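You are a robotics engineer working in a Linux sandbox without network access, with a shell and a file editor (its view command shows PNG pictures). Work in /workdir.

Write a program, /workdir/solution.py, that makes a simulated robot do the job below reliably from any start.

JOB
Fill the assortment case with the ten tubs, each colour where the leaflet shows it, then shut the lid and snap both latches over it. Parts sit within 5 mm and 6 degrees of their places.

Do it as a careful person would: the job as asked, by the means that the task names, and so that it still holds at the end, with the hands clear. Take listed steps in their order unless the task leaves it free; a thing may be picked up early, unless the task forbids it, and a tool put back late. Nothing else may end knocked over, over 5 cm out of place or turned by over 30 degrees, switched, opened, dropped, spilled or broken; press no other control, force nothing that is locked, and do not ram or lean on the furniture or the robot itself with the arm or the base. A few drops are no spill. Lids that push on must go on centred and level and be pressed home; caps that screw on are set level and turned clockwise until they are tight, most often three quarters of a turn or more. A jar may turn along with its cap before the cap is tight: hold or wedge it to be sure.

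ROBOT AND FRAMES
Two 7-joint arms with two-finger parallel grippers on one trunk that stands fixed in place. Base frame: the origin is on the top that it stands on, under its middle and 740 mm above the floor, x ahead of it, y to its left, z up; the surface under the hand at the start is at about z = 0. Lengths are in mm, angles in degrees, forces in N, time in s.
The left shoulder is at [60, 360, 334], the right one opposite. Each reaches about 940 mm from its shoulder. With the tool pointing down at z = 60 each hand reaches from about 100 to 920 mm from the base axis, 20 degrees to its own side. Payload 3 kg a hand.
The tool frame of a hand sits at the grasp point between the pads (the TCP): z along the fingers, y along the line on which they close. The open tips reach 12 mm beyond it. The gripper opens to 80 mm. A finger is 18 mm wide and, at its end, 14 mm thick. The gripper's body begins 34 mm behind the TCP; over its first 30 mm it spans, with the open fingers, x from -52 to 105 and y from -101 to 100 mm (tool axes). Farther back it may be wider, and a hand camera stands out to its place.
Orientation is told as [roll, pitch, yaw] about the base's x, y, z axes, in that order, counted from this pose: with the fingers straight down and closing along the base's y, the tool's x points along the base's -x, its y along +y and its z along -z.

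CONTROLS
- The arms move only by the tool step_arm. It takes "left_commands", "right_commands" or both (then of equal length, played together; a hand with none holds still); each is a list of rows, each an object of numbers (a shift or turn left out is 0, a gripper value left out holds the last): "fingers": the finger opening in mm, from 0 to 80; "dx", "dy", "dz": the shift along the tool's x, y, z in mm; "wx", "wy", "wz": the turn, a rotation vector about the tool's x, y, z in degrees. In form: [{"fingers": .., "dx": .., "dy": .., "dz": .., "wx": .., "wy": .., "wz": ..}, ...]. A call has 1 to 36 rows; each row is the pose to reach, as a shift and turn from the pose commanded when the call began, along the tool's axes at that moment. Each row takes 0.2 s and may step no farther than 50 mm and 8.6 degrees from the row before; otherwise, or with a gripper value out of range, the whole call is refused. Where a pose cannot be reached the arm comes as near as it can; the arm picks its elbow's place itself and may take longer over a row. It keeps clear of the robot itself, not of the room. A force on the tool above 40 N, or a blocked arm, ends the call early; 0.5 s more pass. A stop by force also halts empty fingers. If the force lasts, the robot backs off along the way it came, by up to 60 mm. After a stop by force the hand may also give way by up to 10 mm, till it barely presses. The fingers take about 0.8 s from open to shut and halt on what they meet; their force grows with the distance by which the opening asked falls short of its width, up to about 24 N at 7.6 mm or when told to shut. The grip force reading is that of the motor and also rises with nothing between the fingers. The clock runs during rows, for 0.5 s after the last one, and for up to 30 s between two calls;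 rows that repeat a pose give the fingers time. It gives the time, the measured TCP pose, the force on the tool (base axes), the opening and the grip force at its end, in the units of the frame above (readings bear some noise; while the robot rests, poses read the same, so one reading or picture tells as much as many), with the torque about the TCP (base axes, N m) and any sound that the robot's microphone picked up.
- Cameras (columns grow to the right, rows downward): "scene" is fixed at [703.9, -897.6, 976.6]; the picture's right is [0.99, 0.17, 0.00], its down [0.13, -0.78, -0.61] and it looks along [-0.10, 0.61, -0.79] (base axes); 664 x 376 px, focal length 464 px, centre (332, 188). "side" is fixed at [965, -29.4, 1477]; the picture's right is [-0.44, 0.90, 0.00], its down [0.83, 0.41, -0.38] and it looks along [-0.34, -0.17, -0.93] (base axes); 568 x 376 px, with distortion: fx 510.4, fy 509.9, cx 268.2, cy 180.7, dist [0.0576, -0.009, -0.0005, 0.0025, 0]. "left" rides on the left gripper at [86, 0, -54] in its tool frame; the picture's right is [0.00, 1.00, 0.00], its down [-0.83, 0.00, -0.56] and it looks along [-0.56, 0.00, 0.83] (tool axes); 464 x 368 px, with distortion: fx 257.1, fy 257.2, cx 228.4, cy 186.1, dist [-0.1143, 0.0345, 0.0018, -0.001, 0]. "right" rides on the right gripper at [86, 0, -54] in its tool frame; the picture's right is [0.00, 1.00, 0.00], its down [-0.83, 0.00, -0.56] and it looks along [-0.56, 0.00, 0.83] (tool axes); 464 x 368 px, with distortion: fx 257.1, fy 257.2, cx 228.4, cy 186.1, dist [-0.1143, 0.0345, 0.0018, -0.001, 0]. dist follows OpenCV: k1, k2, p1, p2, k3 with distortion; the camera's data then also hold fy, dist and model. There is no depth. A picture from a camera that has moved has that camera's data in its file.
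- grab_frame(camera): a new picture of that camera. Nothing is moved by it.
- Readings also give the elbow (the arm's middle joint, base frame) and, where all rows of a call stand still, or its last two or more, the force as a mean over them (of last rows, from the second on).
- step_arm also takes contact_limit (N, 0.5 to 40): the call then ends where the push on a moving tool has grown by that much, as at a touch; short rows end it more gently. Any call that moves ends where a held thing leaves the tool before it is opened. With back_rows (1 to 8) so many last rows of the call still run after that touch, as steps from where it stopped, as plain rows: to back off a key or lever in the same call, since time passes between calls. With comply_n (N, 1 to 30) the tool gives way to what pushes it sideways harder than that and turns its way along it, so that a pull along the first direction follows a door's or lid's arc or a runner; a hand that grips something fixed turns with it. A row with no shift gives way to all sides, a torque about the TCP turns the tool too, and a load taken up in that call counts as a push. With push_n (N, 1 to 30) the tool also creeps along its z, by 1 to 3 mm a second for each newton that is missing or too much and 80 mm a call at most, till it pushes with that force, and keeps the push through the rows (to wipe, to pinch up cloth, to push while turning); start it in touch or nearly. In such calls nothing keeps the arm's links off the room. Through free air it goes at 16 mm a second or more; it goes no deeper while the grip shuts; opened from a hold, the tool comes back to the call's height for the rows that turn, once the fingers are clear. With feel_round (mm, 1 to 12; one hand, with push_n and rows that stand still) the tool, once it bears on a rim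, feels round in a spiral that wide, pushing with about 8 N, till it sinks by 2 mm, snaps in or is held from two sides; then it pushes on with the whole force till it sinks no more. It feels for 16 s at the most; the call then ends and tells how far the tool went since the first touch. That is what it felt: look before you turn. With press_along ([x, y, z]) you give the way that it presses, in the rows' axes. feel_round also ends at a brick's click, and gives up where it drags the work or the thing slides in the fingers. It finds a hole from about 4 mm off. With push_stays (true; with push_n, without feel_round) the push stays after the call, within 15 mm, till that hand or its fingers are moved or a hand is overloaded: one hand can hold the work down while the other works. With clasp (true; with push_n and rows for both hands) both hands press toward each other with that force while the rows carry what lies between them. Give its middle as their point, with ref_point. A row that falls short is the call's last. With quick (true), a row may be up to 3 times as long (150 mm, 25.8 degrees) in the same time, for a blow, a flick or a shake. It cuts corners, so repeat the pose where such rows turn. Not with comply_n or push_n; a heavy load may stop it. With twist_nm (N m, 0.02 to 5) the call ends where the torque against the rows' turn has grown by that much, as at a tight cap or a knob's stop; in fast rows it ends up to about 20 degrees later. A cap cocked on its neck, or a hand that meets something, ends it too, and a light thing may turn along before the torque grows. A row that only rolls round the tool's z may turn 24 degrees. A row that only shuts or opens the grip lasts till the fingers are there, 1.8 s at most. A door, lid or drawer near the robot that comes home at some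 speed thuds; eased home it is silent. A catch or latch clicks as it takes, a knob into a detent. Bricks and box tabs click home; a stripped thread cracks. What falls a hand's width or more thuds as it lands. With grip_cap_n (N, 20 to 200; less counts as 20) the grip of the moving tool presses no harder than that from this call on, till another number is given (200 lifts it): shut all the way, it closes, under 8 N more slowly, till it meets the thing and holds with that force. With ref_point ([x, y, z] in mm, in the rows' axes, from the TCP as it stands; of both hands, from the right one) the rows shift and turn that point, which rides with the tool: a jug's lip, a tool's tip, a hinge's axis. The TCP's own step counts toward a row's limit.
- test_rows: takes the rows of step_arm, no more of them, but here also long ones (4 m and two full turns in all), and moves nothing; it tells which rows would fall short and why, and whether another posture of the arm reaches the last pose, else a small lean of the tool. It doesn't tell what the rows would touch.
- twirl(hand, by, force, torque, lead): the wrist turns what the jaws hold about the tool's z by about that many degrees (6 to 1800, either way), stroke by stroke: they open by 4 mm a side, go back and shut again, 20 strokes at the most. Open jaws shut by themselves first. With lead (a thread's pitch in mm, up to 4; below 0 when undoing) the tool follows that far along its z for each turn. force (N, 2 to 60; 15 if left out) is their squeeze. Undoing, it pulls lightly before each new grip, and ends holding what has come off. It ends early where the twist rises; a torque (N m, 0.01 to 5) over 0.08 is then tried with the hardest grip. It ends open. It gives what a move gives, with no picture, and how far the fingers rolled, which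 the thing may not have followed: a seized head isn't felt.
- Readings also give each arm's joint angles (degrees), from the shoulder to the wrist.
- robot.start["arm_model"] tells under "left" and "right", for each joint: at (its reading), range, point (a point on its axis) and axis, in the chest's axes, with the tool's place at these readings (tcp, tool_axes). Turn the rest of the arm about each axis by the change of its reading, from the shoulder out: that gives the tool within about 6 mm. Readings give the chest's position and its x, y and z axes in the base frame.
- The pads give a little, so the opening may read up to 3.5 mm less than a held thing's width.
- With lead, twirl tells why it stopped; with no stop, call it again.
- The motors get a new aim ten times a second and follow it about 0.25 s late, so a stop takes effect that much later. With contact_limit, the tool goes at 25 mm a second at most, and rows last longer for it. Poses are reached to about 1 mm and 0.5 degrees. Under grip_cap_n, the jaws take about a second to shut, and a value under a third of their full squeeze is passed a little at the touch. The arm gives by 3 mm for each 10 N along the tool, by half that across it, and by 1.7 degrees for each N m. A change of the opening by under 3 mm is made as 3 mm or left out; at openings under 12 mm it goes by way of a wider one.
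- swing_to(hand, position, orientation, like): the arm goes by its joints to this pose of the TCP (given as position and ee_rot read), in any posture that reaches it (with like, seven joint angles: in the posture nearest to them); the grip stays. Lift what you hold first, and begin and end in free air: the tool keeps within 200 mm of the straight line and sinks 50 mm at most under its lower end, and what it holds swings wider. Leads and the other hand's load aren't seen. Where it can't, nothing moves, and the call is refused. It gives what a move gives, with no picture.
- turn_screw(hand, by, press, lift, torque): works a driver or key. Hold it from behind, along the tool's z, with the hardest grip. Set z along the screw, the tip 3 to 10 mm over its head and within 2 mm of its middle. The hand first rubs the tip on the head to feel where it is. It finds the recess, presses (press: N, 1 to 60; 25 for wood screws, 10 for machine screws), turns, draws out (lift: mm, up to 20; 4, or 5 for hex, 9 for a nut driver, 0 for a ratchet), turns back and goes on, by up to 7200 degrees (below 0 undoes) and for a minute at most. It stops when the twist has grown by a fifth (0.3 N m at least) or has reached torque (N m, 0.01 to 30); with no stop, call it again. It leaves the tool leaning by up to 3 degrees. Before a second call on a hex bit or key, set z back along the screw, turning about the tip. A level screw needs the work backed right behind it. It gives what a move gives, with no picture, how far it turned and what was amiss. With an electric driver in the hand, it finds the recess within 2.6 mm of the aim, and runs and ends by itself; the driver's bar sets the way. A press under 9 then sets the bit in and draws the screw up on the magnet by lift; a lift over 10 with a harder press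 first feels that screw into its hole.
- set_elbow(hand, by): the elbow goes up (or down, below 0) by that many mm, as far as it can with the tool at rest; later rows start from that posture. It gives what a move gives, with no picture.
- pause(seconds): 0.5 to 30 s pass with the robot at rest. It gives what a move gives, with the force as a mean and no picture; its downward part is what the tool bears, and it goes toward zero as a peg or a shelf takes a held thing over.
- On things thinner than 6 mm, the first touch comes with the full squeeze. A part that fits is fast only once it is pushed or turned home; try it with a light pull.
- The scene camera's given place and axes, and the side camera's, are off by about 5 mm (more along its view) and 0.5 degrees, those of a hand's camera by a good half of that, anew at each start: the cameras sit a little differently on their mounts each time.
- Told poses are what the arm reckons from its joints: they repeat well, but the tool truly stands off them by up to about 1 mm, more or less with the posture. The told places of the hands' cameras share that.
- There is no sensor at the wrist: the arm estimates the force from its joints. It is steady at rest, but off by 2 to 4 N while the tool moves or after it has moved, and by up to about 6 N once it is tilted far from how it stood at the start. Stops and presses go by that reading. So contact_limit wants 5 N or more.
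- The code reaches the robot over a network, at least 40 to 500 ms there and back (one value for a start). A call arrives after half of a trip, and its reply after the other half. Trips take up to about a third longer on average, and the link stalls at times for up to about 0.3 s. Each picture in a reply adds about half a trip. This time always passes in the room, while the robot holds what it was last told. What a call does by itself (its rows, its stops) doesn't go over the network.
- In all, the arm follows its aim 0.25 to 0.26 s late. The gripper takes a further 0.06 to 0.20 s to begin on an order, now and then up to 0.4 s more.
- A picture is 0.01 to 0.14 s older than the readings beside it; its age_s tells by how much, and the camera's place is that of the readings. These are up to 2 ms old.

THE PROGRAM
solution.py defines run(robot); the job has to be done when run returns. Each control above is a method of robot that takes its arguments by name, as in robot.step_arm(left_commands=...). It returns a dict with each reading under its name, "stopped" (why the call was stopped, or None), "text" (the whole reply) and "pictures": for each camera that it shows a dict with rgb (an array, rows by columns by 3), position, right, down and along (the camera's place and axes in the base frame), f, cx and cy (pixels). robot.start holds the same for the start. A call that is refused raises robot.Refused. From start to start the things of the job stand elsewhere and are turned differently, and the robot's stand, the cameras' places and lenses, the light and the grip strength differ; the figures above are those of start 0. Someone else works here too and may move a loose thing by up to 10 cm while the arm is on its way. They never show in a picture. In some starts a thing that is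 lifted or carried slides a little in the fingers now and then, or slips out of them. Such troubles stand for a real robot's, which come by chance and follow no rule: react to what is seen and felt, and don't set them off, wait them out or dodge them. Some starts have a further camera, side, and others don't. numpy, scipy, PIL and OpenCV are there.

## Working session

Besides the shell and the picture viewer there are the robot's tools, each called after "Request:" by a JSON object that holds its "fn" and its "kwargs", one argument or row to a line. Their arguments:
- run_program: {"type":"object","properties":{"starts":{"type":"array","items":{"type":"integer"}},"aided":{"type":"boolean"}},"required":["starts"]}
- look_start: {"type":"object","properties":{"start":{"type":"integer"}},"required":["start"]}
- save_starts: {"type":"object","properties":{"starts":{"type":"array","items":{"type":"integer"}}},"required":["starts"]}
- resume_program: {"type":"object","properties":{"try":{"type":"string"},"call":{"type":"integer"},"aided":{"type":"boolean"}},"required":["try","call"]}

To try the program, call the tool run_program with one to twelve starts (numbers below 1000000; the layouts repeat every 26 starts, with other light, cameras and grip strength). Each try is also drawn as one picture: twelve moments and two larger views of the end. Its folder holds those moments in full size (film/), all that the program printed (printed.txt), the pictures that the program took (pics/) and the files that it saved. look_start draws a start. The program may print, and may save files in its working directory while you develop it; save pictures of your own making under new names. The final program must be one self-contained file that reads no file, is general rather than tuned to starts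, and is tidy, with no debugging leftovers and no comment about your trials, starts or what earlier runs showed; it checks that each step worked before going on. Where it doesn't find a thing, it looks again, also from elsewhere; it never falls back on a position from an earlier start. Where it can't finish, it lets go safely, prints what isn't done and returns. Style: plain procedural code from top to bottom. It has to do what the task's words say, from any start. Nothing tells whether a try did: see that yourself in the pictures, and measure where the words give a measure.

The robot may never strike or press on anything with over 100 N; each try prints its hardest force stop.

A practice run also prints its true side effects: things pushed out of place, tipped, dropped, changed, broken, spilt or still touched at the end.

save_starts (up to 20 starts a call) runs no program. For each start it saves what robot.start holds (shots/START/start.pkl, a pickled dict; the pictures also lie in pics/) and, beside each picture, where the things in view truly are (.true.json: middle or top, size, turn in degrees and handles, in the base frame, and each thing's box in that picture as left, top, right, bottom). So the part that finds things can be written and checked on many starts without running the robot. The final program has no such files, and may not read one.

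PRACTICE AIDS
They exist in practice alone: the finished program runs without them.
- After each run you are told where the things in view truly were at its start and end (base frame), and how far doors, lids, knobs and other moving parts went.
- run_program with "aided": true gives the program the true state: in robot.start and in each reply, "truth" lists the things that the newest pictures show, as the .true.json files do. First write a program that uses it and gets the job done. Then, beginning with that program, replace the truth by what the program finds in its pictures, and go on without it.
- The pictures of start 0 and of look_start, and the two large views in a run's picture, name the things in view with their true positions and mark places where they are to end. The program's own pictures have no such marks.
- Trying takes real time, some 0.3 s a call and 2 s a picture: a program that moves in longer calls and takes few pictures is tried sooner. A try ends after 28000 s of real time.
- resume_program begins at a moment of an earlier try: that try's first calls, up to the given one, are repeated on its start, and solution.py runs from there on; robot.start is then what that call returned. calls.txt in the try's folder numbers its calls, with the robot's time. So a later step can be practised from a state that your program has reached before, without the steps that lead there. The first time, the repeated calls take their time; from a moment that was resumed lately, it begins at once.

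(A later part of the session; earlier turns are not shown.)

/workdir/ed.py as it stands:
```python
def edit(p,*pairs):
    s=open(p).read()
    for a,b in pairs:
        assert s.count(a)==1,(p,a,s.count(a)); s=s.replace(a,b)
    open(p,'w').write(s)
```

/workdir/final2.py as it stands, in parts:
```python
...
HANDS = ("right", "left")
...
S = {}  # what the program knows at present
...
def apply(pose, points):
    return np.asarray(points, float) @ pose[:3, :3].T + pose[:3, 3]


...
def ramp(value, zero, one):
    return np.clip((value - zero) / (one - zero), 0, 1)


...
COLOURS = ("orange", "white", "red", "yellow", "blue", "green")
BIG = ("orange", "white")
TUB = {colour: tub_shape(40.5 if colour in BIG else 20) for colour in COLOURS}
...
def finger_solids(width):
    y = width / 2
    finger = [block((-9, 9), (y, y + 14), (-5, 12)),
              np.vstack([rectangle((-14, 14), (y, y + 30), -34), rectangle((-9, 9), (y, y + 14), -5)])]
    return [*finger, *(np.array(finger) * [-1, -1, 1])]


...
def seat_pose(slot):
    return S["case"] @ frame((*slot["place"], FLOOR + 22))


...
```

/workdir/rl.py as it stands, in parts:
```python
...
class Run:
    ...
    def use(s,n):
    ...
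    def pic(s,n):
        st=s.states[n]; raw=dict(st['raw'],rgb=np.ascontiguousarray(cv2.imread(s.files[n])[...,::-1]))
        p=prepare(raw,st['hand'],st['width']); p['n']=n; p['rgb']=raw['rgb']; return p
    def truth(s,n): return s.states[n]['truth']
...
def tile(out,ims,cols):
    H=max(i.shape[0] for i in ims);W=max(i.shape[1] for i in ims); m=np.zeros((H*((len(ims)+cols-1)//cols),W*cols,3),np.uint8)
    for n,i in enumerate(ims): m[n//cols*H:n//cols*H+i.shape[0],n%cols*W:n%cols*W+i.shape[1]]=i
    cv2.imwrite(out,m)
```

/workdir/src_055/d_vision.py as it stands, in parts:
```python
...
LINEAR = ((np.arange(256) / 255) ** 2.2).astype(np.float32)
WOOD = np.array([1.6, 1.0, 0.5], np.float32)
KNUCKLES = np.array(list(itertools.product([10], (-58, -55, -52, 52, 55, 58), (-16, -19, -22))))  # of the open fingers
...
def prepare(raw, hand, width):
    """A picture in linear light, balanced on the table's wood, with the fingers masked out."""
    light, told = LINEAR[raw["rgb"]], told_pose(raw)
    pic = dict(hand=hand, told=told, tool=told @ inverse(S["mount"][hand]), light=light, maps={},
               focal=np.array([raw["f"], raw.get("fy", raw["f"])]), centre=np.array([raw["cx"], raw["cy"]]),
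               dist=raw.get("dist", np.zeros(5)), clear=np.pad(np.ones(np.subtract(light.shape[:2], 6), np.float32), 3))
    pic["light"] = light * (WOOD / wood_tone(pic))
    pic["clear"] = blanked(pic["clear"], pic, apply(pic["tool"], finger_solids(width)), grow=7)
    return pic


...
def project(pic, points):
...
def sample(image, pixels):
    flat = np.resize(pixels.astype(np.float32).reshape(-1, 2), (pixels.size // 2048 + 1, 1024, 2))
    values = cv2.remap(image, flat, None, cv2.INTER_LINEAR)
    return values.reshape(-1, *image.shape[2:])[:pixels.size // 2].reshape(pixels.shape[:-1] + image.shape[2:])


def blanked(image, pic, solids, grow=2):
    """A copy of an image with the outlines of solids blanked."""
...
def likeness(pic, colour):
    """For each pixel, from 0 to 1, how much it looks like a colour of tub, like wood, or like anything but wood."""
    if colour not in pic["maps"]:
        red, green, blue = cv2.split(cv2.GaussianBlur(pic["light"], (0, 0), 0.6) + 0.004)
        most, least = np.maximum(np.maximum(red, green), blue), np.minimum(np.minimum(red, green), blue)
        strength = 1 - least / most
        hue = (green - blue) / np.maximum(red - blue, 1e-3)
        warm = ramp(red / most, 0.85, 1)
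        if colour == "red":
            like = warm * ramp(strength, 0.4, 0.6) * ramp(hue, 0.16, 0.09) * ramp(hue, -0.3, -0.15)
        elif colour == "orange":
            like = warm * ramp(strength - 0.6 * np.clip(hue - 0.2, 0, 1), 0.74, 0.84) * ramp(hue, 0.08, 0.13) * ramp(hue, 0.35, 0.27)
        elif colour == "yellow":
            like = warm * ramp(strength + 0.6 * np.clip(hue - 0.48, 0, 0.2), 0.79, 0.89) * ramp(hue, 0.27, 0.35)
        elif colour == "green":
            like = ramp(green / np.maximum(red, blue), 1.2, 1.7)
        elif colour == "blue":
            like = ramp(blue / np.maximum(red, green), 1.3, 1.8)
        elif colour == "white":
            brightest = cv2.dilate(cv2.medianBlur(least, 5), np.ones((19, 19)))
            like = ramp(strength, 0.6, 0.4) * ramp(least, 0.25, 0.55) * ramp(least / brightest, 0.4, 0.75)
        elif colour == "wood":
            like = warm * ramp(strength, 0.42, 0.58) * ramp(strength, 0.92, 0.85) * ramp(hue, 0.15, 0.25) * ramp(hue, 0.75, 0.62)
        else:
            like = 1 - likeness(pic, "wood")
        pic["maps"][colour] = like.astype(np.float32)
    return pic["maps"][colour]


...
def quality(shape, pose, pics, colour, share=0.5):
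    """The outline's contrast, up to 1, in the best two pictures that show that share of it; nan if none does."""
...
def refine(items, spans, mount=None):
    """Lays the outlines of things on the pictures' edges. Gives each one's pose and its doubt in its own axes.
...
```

View /workdir/v/o.png

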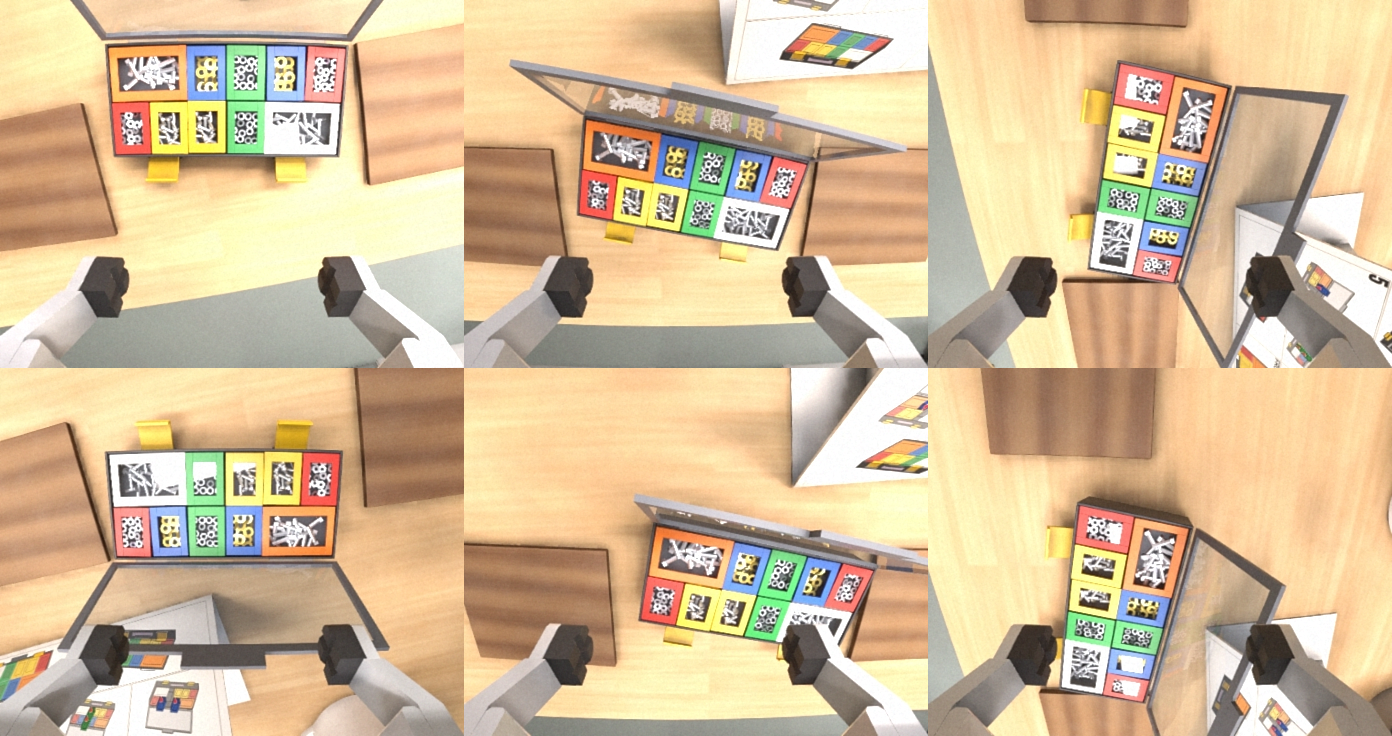

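```bash
cd /workdir; sed -n '88,106p' src/d_vision.py; cat > t12.py <<'EOF'
from rl import *
import re
"""collects raw colours of seated tubs' tops, with the wood tone used"""
out=[]
for d in sorted(glob.glob('runs/0[3-5]*_start*')):
    if not os.path.exists(d+'/states.pkl') or int(d[5:8]) not in (30,35,45,46,48,50,56): continue
    R=Run(d[5:])
    ns=[int(l[:4]) for l in open(d+'/log.txt') if 'locate_case = True' in l]
    for hand in HANDS:
        ks=[n for n in ns if n in R.states and R.states[n]['hand']==hand and R.states[n]['S']['lid'] and not R.states[n]['S']['held']]
        for n in ks[-2:]:
            R.use(n); pic=R.pic(n)
            for slot in S['slots']:
                if not slot['filled']: continue
                half=40.5 if slot['colour'] in BIG else 20
                pts=[(x,y,22) for x in (-half+4,half-4) for y in np.linspace(-22,22,8)]+[(x,y,22) for y in (-22.5,22.5) for x in np.linspace(-half+5,half-5,8)]
                T=[t for t in R.truth(n) or [] if t['name']==slot['colour']+' tub']
                pose=refine([(TUB[slot['colour']]['top'],None,seat_pose(slot),(2,2,1,1,1,1),[pic])],(3,2))[0][0]
                px=project(pic,apply(pose,pts))
                if sample(pic['clear'],px).min()<1: continue
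                out.append(dict(run=d[5:],n=n,hand=hand,colour=slot['colour'],raw=np.median(sample(pic['rgb'].astype(np.float32),px),0),wood=S['wood'][hand].copy(),grey=S['grey'][hand].copy(),
                   like=float(sample(likeness(pic,slot['colour']),px).mean()),clip=float((pic['rgb'][...,0]>250).mean()),q=float(quality(TUB[slot['colour']]['top'],pose,[pic],slot['colour']))))
pickle.dump(out,open('v/tops.pkl','wb'))
for c in COLOURS:
    e=[o for o in out if o['colour']==c]; print(c,len(e),np.nanpercentile([o['q'] for o in e],(0,1,5,25,50)).round(2).tolist())
for o in sorted(out,key=lambda o:o['like'])[:22]:
    r,g,b=LINEAR[o['raw'].astype(int)]*WOOD/o['wood']+.004; print(o['run'],o['n'],o['hand'][0],o['colour'],o['raw'].astype(int),(o['wood']**(1/2.2)*255).astype(int),f"like{o['like']:.2f} q{o['q']:.2f} clip{o['clip']:.2f} str{1-min(r,g,b)/max(r,g,b):.2f} hue{(g-b)/(r-b):.2f}")
EOF
timeout 570 python3 t12.py
```

```text
        strength = 1 - least / most
        hue = (green - blue) / np.maximum(red - blue, 1e-3)
        warm = ramp(red / most, 0.85, 1)
        if colour == "red":
            like = warm * ramp(strength, 0.4, 0.6) * ramp(hue, 0.16, 0.09) * ramp(hue, -0.3, -0.15)
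        elif colour == "orange":
            like = warm * ramp(strength - 0.6 * np.clip(hue - 0.2, 0, 1), 0.74, 0.84) * ramp(hue, 0.08, 0.13) * ramp(hue, 0.35, 0.27)
        elif colour == "yellow":
            like = warm * ramp(strength + 0.6 * np.clip(hue - 0.48, 0, 0.2), 0.79, 0.89) * ramp(hue, 0.27, 0.35)
        elif colour == "green":
            like = ramp(green / np.maximum(red, blue), 1.2, 1.7)
        elif colour == "blue":
            like = ramp(blue / np.maximum(red, green), 1.3, 1.8)
        elif colour == "white":
            brightest = cv2.dilate(cv2.medianBlur(least, 5), np.ones((19, 19)))
            like = ramp(strength, 0.6, 0.4) * ramp(least, 0.25, 0.55) * ramp(least / brightest, 0.4, 0.75)
        elif colour == "wood":
            like = warm * ramp(strength, 0.42, 0.58) * ramp(strength, 0.92, 0.85) * ramp(hue, 0.15, 0.25) * ramp(hue, 0.75, 0.62)
        else:
orange 192 [0.37, 0.47, 0.79, 0.87, 0.95]
white 180 [0.55, 0.73, 0.87, 0.91, 0.94]
red 350 [0.31, 0.63, 0.71, 0.81, 0.86]
yellow 357 [0.02, 0.67, 0.73, 0.79, 0.81]
blue 268 [0.4, 0.67, 0.76, 0.89, 0.93]
green 273 [0.58, 0.7, 0.75, 0.82, 0.85]
056_start313 492 r yellow [254 254 156] [246 196 147] like0.23 q0.02 clip0.38 str0.68 hue1.05
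056_start313 492 r orange [254 163  77] [246 196 147] like0.33 q0.37 clip0.38 str0.93 hue0.34
056_start313 483 r orange [254 160  78] [242 195 145] like0.43 q0.47 clip0.25 str0.93 hue0.32
035_start81 368 r orange [254 166 104] [218 174 125] like0.45 q0.44 clip0.05 str0.85 hue0.30
056_start313 492 r blue [175 208 254] [246 196 147] like0.48 q0.40 clip0.38 str0.54 hue0.57
035_start80 371 r orange [254 157  76] [240 193 140] like0.59 q0.52 clip0.22 str0.93 hue0.30
030_start71 373 r orange [254 150  92] [249 195 143] like0.59 q0.55 clip0.26 str0.88 hue0.25
030_start64 401 l white [205 200 199] [154 127  95] like0.62 q0.55 clip0.00 str0.14 hue0.41
035_start82 371 r orange [254 154  67] [222 177 128] like0.64 q0.63 clip0.07 str0.94 hue0.30
035_start80 380 r orange [254 156  75] [238 192 140] like0.68 q0.63 clip0.21 str0.93 hue0.29
050_start211 373 r orange [242 156 110] [190 155 122] like0.68 q0.50 clip0.00 str0.85 hue0.26
048_start100 771 r white [195 193 192] [177 146 113] like0.68 q0.57 clip0.00 str0.19 hue0.57
048_start100 771 r blue [ 55  80 136] [177 146 113] like0.69 q0.59 clip0.00 str0.83 hue0.78
046_start98 666 r orange [255 137  58] [242 177 128] like0.78 q0.82 clip0.23 str0.95 hue0.28
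056_start313 492 r red [254 169 161] [246 196 147] like0.78 q0.81 clip0.38 str0.65 hue0.11
056_start313 492 r yellow [254 254 118] [246 196 147] like0.78 q0.60 clip0.38 str0.83 hue1.04
030_start65 342 l white [174 166 159] [146 117  85] like0.80 q0.78 clip0.00 str0.14 hue0.52
030_start63 376 r white [208 200 190] [188 150 109] like0.84 q0.77 clip0.00 str0.15 hue0.53
048_start100 771 r green [ 55 101  66] [177 146 113] like0.84 q0.58 clip0.00 str0.71 hue-9.22
030_start71 371 r orange [231 128  75] [210 163 119] like0.91 q0.80 clip0.00 str0.91 hue0.22
030_start67 447 l orange [218 128  84] [199 167 127] like0.91 q0.78 clip0.00 str0.90 hue0.21
050_start213 285 l red [116  37  31] [149 118  89] like0.92 q0.31 clip0.00 str0.94 hue0.03
```

```bash
cd /workdir; cat > e_.py <<'EOF'
from ed import edit
edit('src/d_vision.py',
('''WOOD = np.array''','''OVERSHOOT = (1 + 0.35 * ramp(np.arange(256), 245, 254)).astype(np.float32)  # a clipped channel is brighter than it shows
WOOD = np.array'''),
('''    pic["clear"] = blanked(pic["clear"], pic, apply(pic["tool"], finger_solids(width)), grow=7)
''','''    pic["tint"] = pic["light"] * OVERSHOOT[raw["rgb"]]
    pic["clear"] = blanked(pic["clear"], pic, apply(pic["tool"], finger_solids(width)), grow=7)
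'''),
('''cv2.split(cv2.GaussianBlur(pic["light"], (0, 0), 0.6) + 0.004)''','''cv2.split(cv2.GaussianBlur(pic["tint"], (0, 0), 0.6) + 0.004)'''))
EOF
python3 e_.py; sed -i 's/\[:22\]/[:12]/' t12.py; timeout 570 python3 t12.py; cat > t13.py <<'EOF'
from rl import *
R=Run('056_start313'); ims=[]
for n in (sorted(R.states)[1],sorted(R.states)[2],492):
    R.use(n); pic=R.pic(n); ims.append(pic['rgb'][...,::-1])
    for tint in (pic['light'],pic['tint']):
        p=dict(pic,tint=tint,maps={}); ims.append((np.stack([likeness(p,'solid')*0.5,likeness(p,'yellow'),likeness(p,'orange')],-1)*255).astype(np.uint8))
tile('v/o.png',ims,3)
EOF
python3 t13.py
```

```text
orange 192 [0.52, 0.78, 0.82, 0.88, 0.96]
white 180 [0.55, 0.72, 0.86, 0.91, 0.94]
red 350 [0.31, 0.63, 0.71, 0.81, 0.86]
yellow 357 [0.4, 0.67, 0.73, 0.79, 0.81]
blue 268 [0.53, 0.71, 0.77, 0.89, 0.93]
green 273 [0.58, 0.7, 0.75, 0.82, 0.85]
056_start313 492 r yellow [254 254 156] [246 196 147] like0.56 q0.40 clip0.38 str0.68 hue1.05
030_start64 401 l white [205 200 199] [154 127  95] like0.62 q0.55 clip0.00 str0.14 hue0.41
048_start100 771 r white [195 193 192] [177 146 113] like0.68 q0.57 clip0.00 str0.19 hue0.57
048_start100 771 r blue [ 55  80 136] [177 146 113] like0.69 q0.59 clip0.00 str0.83 hue0.78
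050_start211 373 r orange [242 156 110] [190 155 122] like0.74 q0.52 clip0.00 str0.85 hue0.26
030_start65 342 l white [174 166 159] [146 117  85] like0.80 q0.78 clip0.00 str0.14 hue0.52
030_start63 376 r white [208 200 190] [188 150 109] like0.82 q0.76 clip0.00 str0.15 hue0.53
056_start313 492 r yellow [254 254 118] [246 196 147] like0.83 q0.72 clip0.38 str0.83 hue1.04
048_start100 771 r green [ 55 101  66] [177 146 113] like0.84 q0.58 clip0.00 str0.71 hue-9.22
056_start313 492 r orange [254 163  77] [246 196 147] like0.87 q0.86 clip0.38 str0.93 hue0.34
030_start71 373 r orange [254 150  92] [249 195 143] like0.89 q0.88 clip0.26 str0.88 hue0.25
035_start77 314 r white [243 232 222] [189 157 117] like0.90 q0.82 clip0.04 str0.26 hue0.38
```

View /workdir/v/o.png

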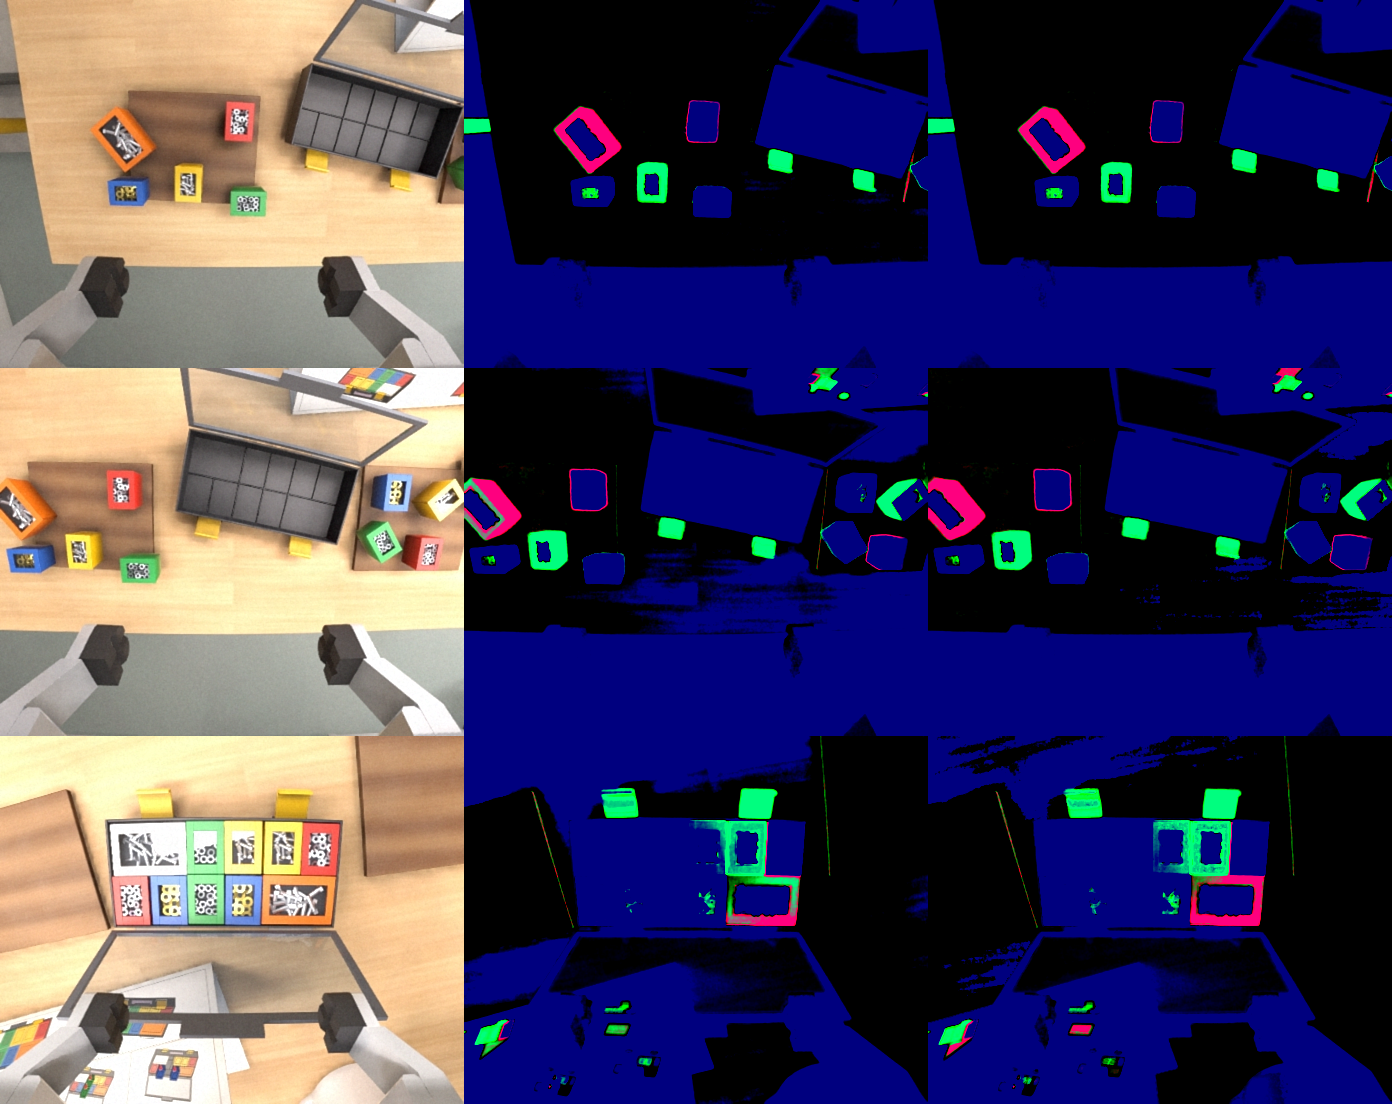

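```bash
cd /workdir && ls && ls src && wc -l src/*.py && diff <(cat src/[a-y]_*.py) final2.py
```

```text
a_.py
base.py
c0.py
cam.py
chk.py
cs.py
data.py
e1.py
e2.py
e_.py
ed.py
ex1.py
ex2.py
ex3.py
ex4.py
ex5.py
ex6.py
final1.py
final2.py
fit0.py
fit1.py
fit2.py
k0.py
k1.py
lg.py
mk.py
mk2.py
mont.py
pics
rl.py
runs
sheet.py
shots
solution.py
src
src_014
src_039
src_055
start0
t1.py
t10.py
t11.py
t12.py
t13.py
t2.py
t3.py
t4.py
t5.py
t6.py
t7.py
t8.py
t9.py
tc.py
tile.py
tl.py
tm.py
tp.py
tq.py
tr.py
ts.py
tv.py
tz.py
v
x1.py
x2.py
x3.py
x4.py
x5.py
zoom.py
a_head.py
b_shapes.py
c_motion.py
d_vision.py
e_find.py
f_plan.py
g_look.py
h_job.py
z_dev.py
  112 src/a_head.py
   98 src/b_shapes.py
  250 src/c_motion.py
  269 src/d_vision.py
  236 src/e_find.py
  273 src/f_plan.py
  128 src/g_look.py
  386 src/h_job.py
  126 src/z_dev.py
 1878 total
466d465
< OVERSHOOT = (1 + 0.35 * ramp(np.arange(256), 245, 254)).astype(np.float32)  # a clipped channel is brighter than it shows
497d495
<     pic["tint"] = pic["light"] * OVERSHOOT[raw["rgb"]]
548c546
<         red, green, blue = cv2.split(cv2.GaussianBlur(pic["tint"], (0, 0), 0.6) + 0.004)
---
>         red, green, blue = cv2.split(cv2.GaussianBlur(pic["light"], (0, 0), 0.6) + 0.004)
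```

```bash
cd /workdir && cat src/g_look.py && cat t12.py
```

```text
# ---------------------------------------------------------------- looking about

SWEEPS = ((530, 0), (620, 25), (430, -25))


def view_pose(place, distance, yaw, pitch):
    """The tool's pose in which the hand's camera looks at a place from that far."""
    pose = tool_pose(place, yaw, pitch)
    return shifted(pose, -pose[:3, :3] @ (CAMERA_AT + CAMERA_ALONG * distance))


def views_round(hand, place, distance, pitch=10):
    return [view_pose(place, distance, yaw if hand == "right" else -yaw, pitch) for yaw in (0, 90, 180, -60, 45)]


def look_from(hand, poses, most=9):
    """Pictures from the first so many of these poses that the hand can get to."""
    pics = []
    for pose in poses if take_turn(hand) else ():
        if len(pics) < most and reach_cost(hand, pose) < np.inf and gap(hand_solids(pose, 80), things()) > 20:
            if travel(hand, pose, None if S["held"] else 80):
                pics.append(snap(hand))
            elif S["held"] and not holding(hand):
                break
    return pics


def without_load(pics):
    return [masked(pic, [held_solid(pic["tool"])]) for pic in pics] if S["held"] else pics


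def sweep(x, yaw):
    """Pictures of the whole table."""
    return [pic for hand, ys in zip(HANDS, ((-620, -450, -280, -110), (210, 40, -130)))
            for pic in look_from(hand, [tool_pose((x, y, 350), yaw, 20) for y in ys])]


def read_leaflet():
    for hand, x, y, yaw in (("left", 480, 60, -170), ("left", 520, 170, -160), ("left", 470, -50, -185), ("right", 520, -60, 165)):
        pics = look_from(hand, [tool_pose((x, y, 350), yaw, -5)])
        found = pics and find_leaflet(pics)
        if found:
            S["leaflet"], S["slots"] = found
            return True
    return False


def calibrate(hand, pics):
    """Works out how a hand's camera sits on its mount from the case and the upright tubs, seen from several sides."""
    pics = [pic for pic in pics if pic["hand"] == hand]
    lidless = [masked(pic, apply(S["case"], lid_solids(S["lid"]))) for pic in pics]
    tubs = [(TUB[tub["colour"]], tub["colour"], tub["pose"], LOOSE, lidless) for tub in S["tubs"] if tub["pose"][2, 2] > 0.8]
    shape, colour, pose, spread, clear = case_thing(S["case"], pics)
    pose = refine([(shape, colour, pose, np.add(spread, (0, 0, 0.8, 0, 0, 0)), clear), *tubs], (7, 4, 3, 2, 2), hand)[0][0]
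    S["case"] = shifted(pose, -pose[2, 3] * UP)


def survey():
    """Finds the case, the leaflet's plan, the tubs and free places. True if the case and the plan were found."""
    pics = []
    for x, yaw in SWEEPS:
        if S["case"] is None:
            pics += sweep(x, yaw)
            S["case"] = find_case(pics, TABLE)
    if S["case"] is None or not read_leaflet():
        return False
    S["table_end"] = find_table_end(pics)
    find_missing(pics, TABLE)
    for hand in reversed(HANDS):
        pics += look_from(hand, views_round(hand, apply(S["case"], 30 * UP), 350), 3)
        calibrate(hand, pics)
    S["tubs"] = []
    find_missing(pics, TABLE)
    S["spots"] = find_spots(pics)
    return True


def search_near(place):
    """Looks for missing tubs round a place."""
    place, hand = np.array([*place[:2], 25]), nearer_hand(place)
    pics = look_from(hand, views_round(hand, place, 310, 5) + views_round(hand, place, 400, -10), 3)
    find_missing(pics, area_round(frame(place), 170), close=True)


def search():
    """Looks for missing tubs behind, before and in the case, then all over the table."""
    for place in ((-70, 110, 0), (70, 110, 0), (0, -60, 0)):
        if missing_colours():
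            search_near(apply(S["case"], place))
    for x, yaw in SWEEPS:
        if missing_colours():
            find_missing(sweep(x, yaw), TABLE)


def locate_case(hand):
    """Looks down on the case and brings its pose up to date, also if it was moved. Gives the picture in a list, else []."""
    for _ in range(3):
        yaw = lean_and_yaw(tool(hand))[1]
        yaws = sorted(heading(S["case"]) + np.array([90, -90]), key=lambda other: abs(wrap(other - yaw)))
        above = [view_pose(apply(S["case"], (0, -20, 330)), 0, other, 20) for other in yaws]
        pics = look_from(hand, above + views_round(hand, apply(S["case"], 30 * UP), 350), 1)
        if not pics:
            break
        shape, colour, pose, spread, clear = case_thing(S["case"], without_load(pics))
        pose, doubt = refine([(shape, colour, pose, spread, clear)], (6, 3, 2, 2))[0]
        if quality(shape, pose, clear, colour, 0.3) > 0.42 and doubt[:2].max() < 0.8:
            S["case"], S["case_seen_by"] = pose, hand
            return pics
        pics = without_load(pics + look_from(hand, views_round(hand, apply(S["case"], 30 * UP), 420), 2))
        pose = find_case(pics, area_round(S["case"], 160))
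        if pose is not None:
            S["case"] = refine([case_thing(pose, pics)], (6, 3, 2))[0][0]
    return []


def case_has_moved(pic):
    """Whether a picture from close by shows that the case isn't where it was."""
    return sharpness(CASE_FRONT, S["case"][None], case_thing(S["case"], without_load([pic]))[4][0])[0] < 12


def seat_error(slot, pics):
    """How far a tub's top seems out of its place in a pocket, in mm or degrees (inf if it isn't seen), and its pose."""
    colour, top, seat = slot["colour"], TUB[slot["colour"]]["top"], seat_pose(slot)
    pose = refine([(top, colour, seat, (3, 3, 2, 1.5, 1.5, 2), pics)], (7, 4, 2, 2))[0][0]
    distance, angle = apart(seat @ frame(22 * UP), pose @ frame(22 * UP))
    return max(distance, 0.8 * angle) if quality(top, pose, pics, colour) > 0.5 else np.inf, pose
from rl import *
import re
"""collects raw colours of seated tubs' tops, with the wood tone used"""
out=[]
for d in sorted(glob.glob('runs/0[3-5]*_start*')):
    if not os.path.exists(d+'/states.pkl') or int(d[5:8]) not in (30,35,45,46,48,50,56): continue
    R=Run(d[5:])
    ns=[int(l[:4]) for l in open(d+'/log.txt') if 'locate_case = True' in l]
    for hand in HANDS:
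        ks=[n for n in ns if n in R.states and R.states[n]['hand']==hand and R.states[n]['S']['lid'] and not R.states[n]['S']['held']]
        for n in ks[-2:]:
            R.use(n); pic=R.pic(n)
            for slot in S['slots']:
                if not slot['filled']: continue
                half=40.5 if slot['colour'] in BIG else 20
                pts=[(x,y,22) for x in (-half+4,half-4) for y in np.linspace(-22,22,8)]+[(x,y,22) for y in (-22.5,22.5) for x in np.linspace(-half+5,half-5,8)]
                T=[t for t in R.truth(n) or [] if t['name']==slot['colour']+' tub']
                pose=refine([(TUB[slot['colour']]['top'],None,seat_pose(slot),(2,2,1,1,1,1),[pic])],(3,2))[0][0]
                px=project(pic,apply(pose,pts))
                if sample(pic['clear'],px).min()<1: continue
                out.append(dict(run=d[5:],n=n,hand=hand,colour=slot['colour'],raw=np.median(sample(pic['rgb'].astype(np.float32),px),0),wood=S['wood'][hand].copy(),grey=S['grey'][hand].copy(),
                   like=float(sample(likeness(pic,slot['colour']),px).mean()),clip=float((pic['rgb'][...,0]>250).mean()),q=float(quality(TUB[slot['colour']]['top'],pose,[pic],slot['colour']))))
pickle.dump(out,open('v/tops.pkl','wb'))
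for c in COLOURS:
    e=[o for o in out if o['colour']==c]; print(c,len(e),np.nanpercentile([o['q'] for o in e],(0,1,5,25,50)).round(2).tolist())
for o in sorted(out,key=lambda o:o['like'])[:12]:
    r,g,b=LINEAR[o['raw'].astype(int)]*WOOD/o['wood']+.004; print(o['run'],o['n'],o['hand'][0],o['colour'],o['raw'].astype(int),(o['wood']**(1/2.2)*255).astype(int),f"like{o['like']:.2f} q{o['q']:.2f} clip{o['clip']:.2f} str{1-min(r,g,b)/max(r,g,b):.2f} hue{(g-b)/(r-b):.2f}")
```

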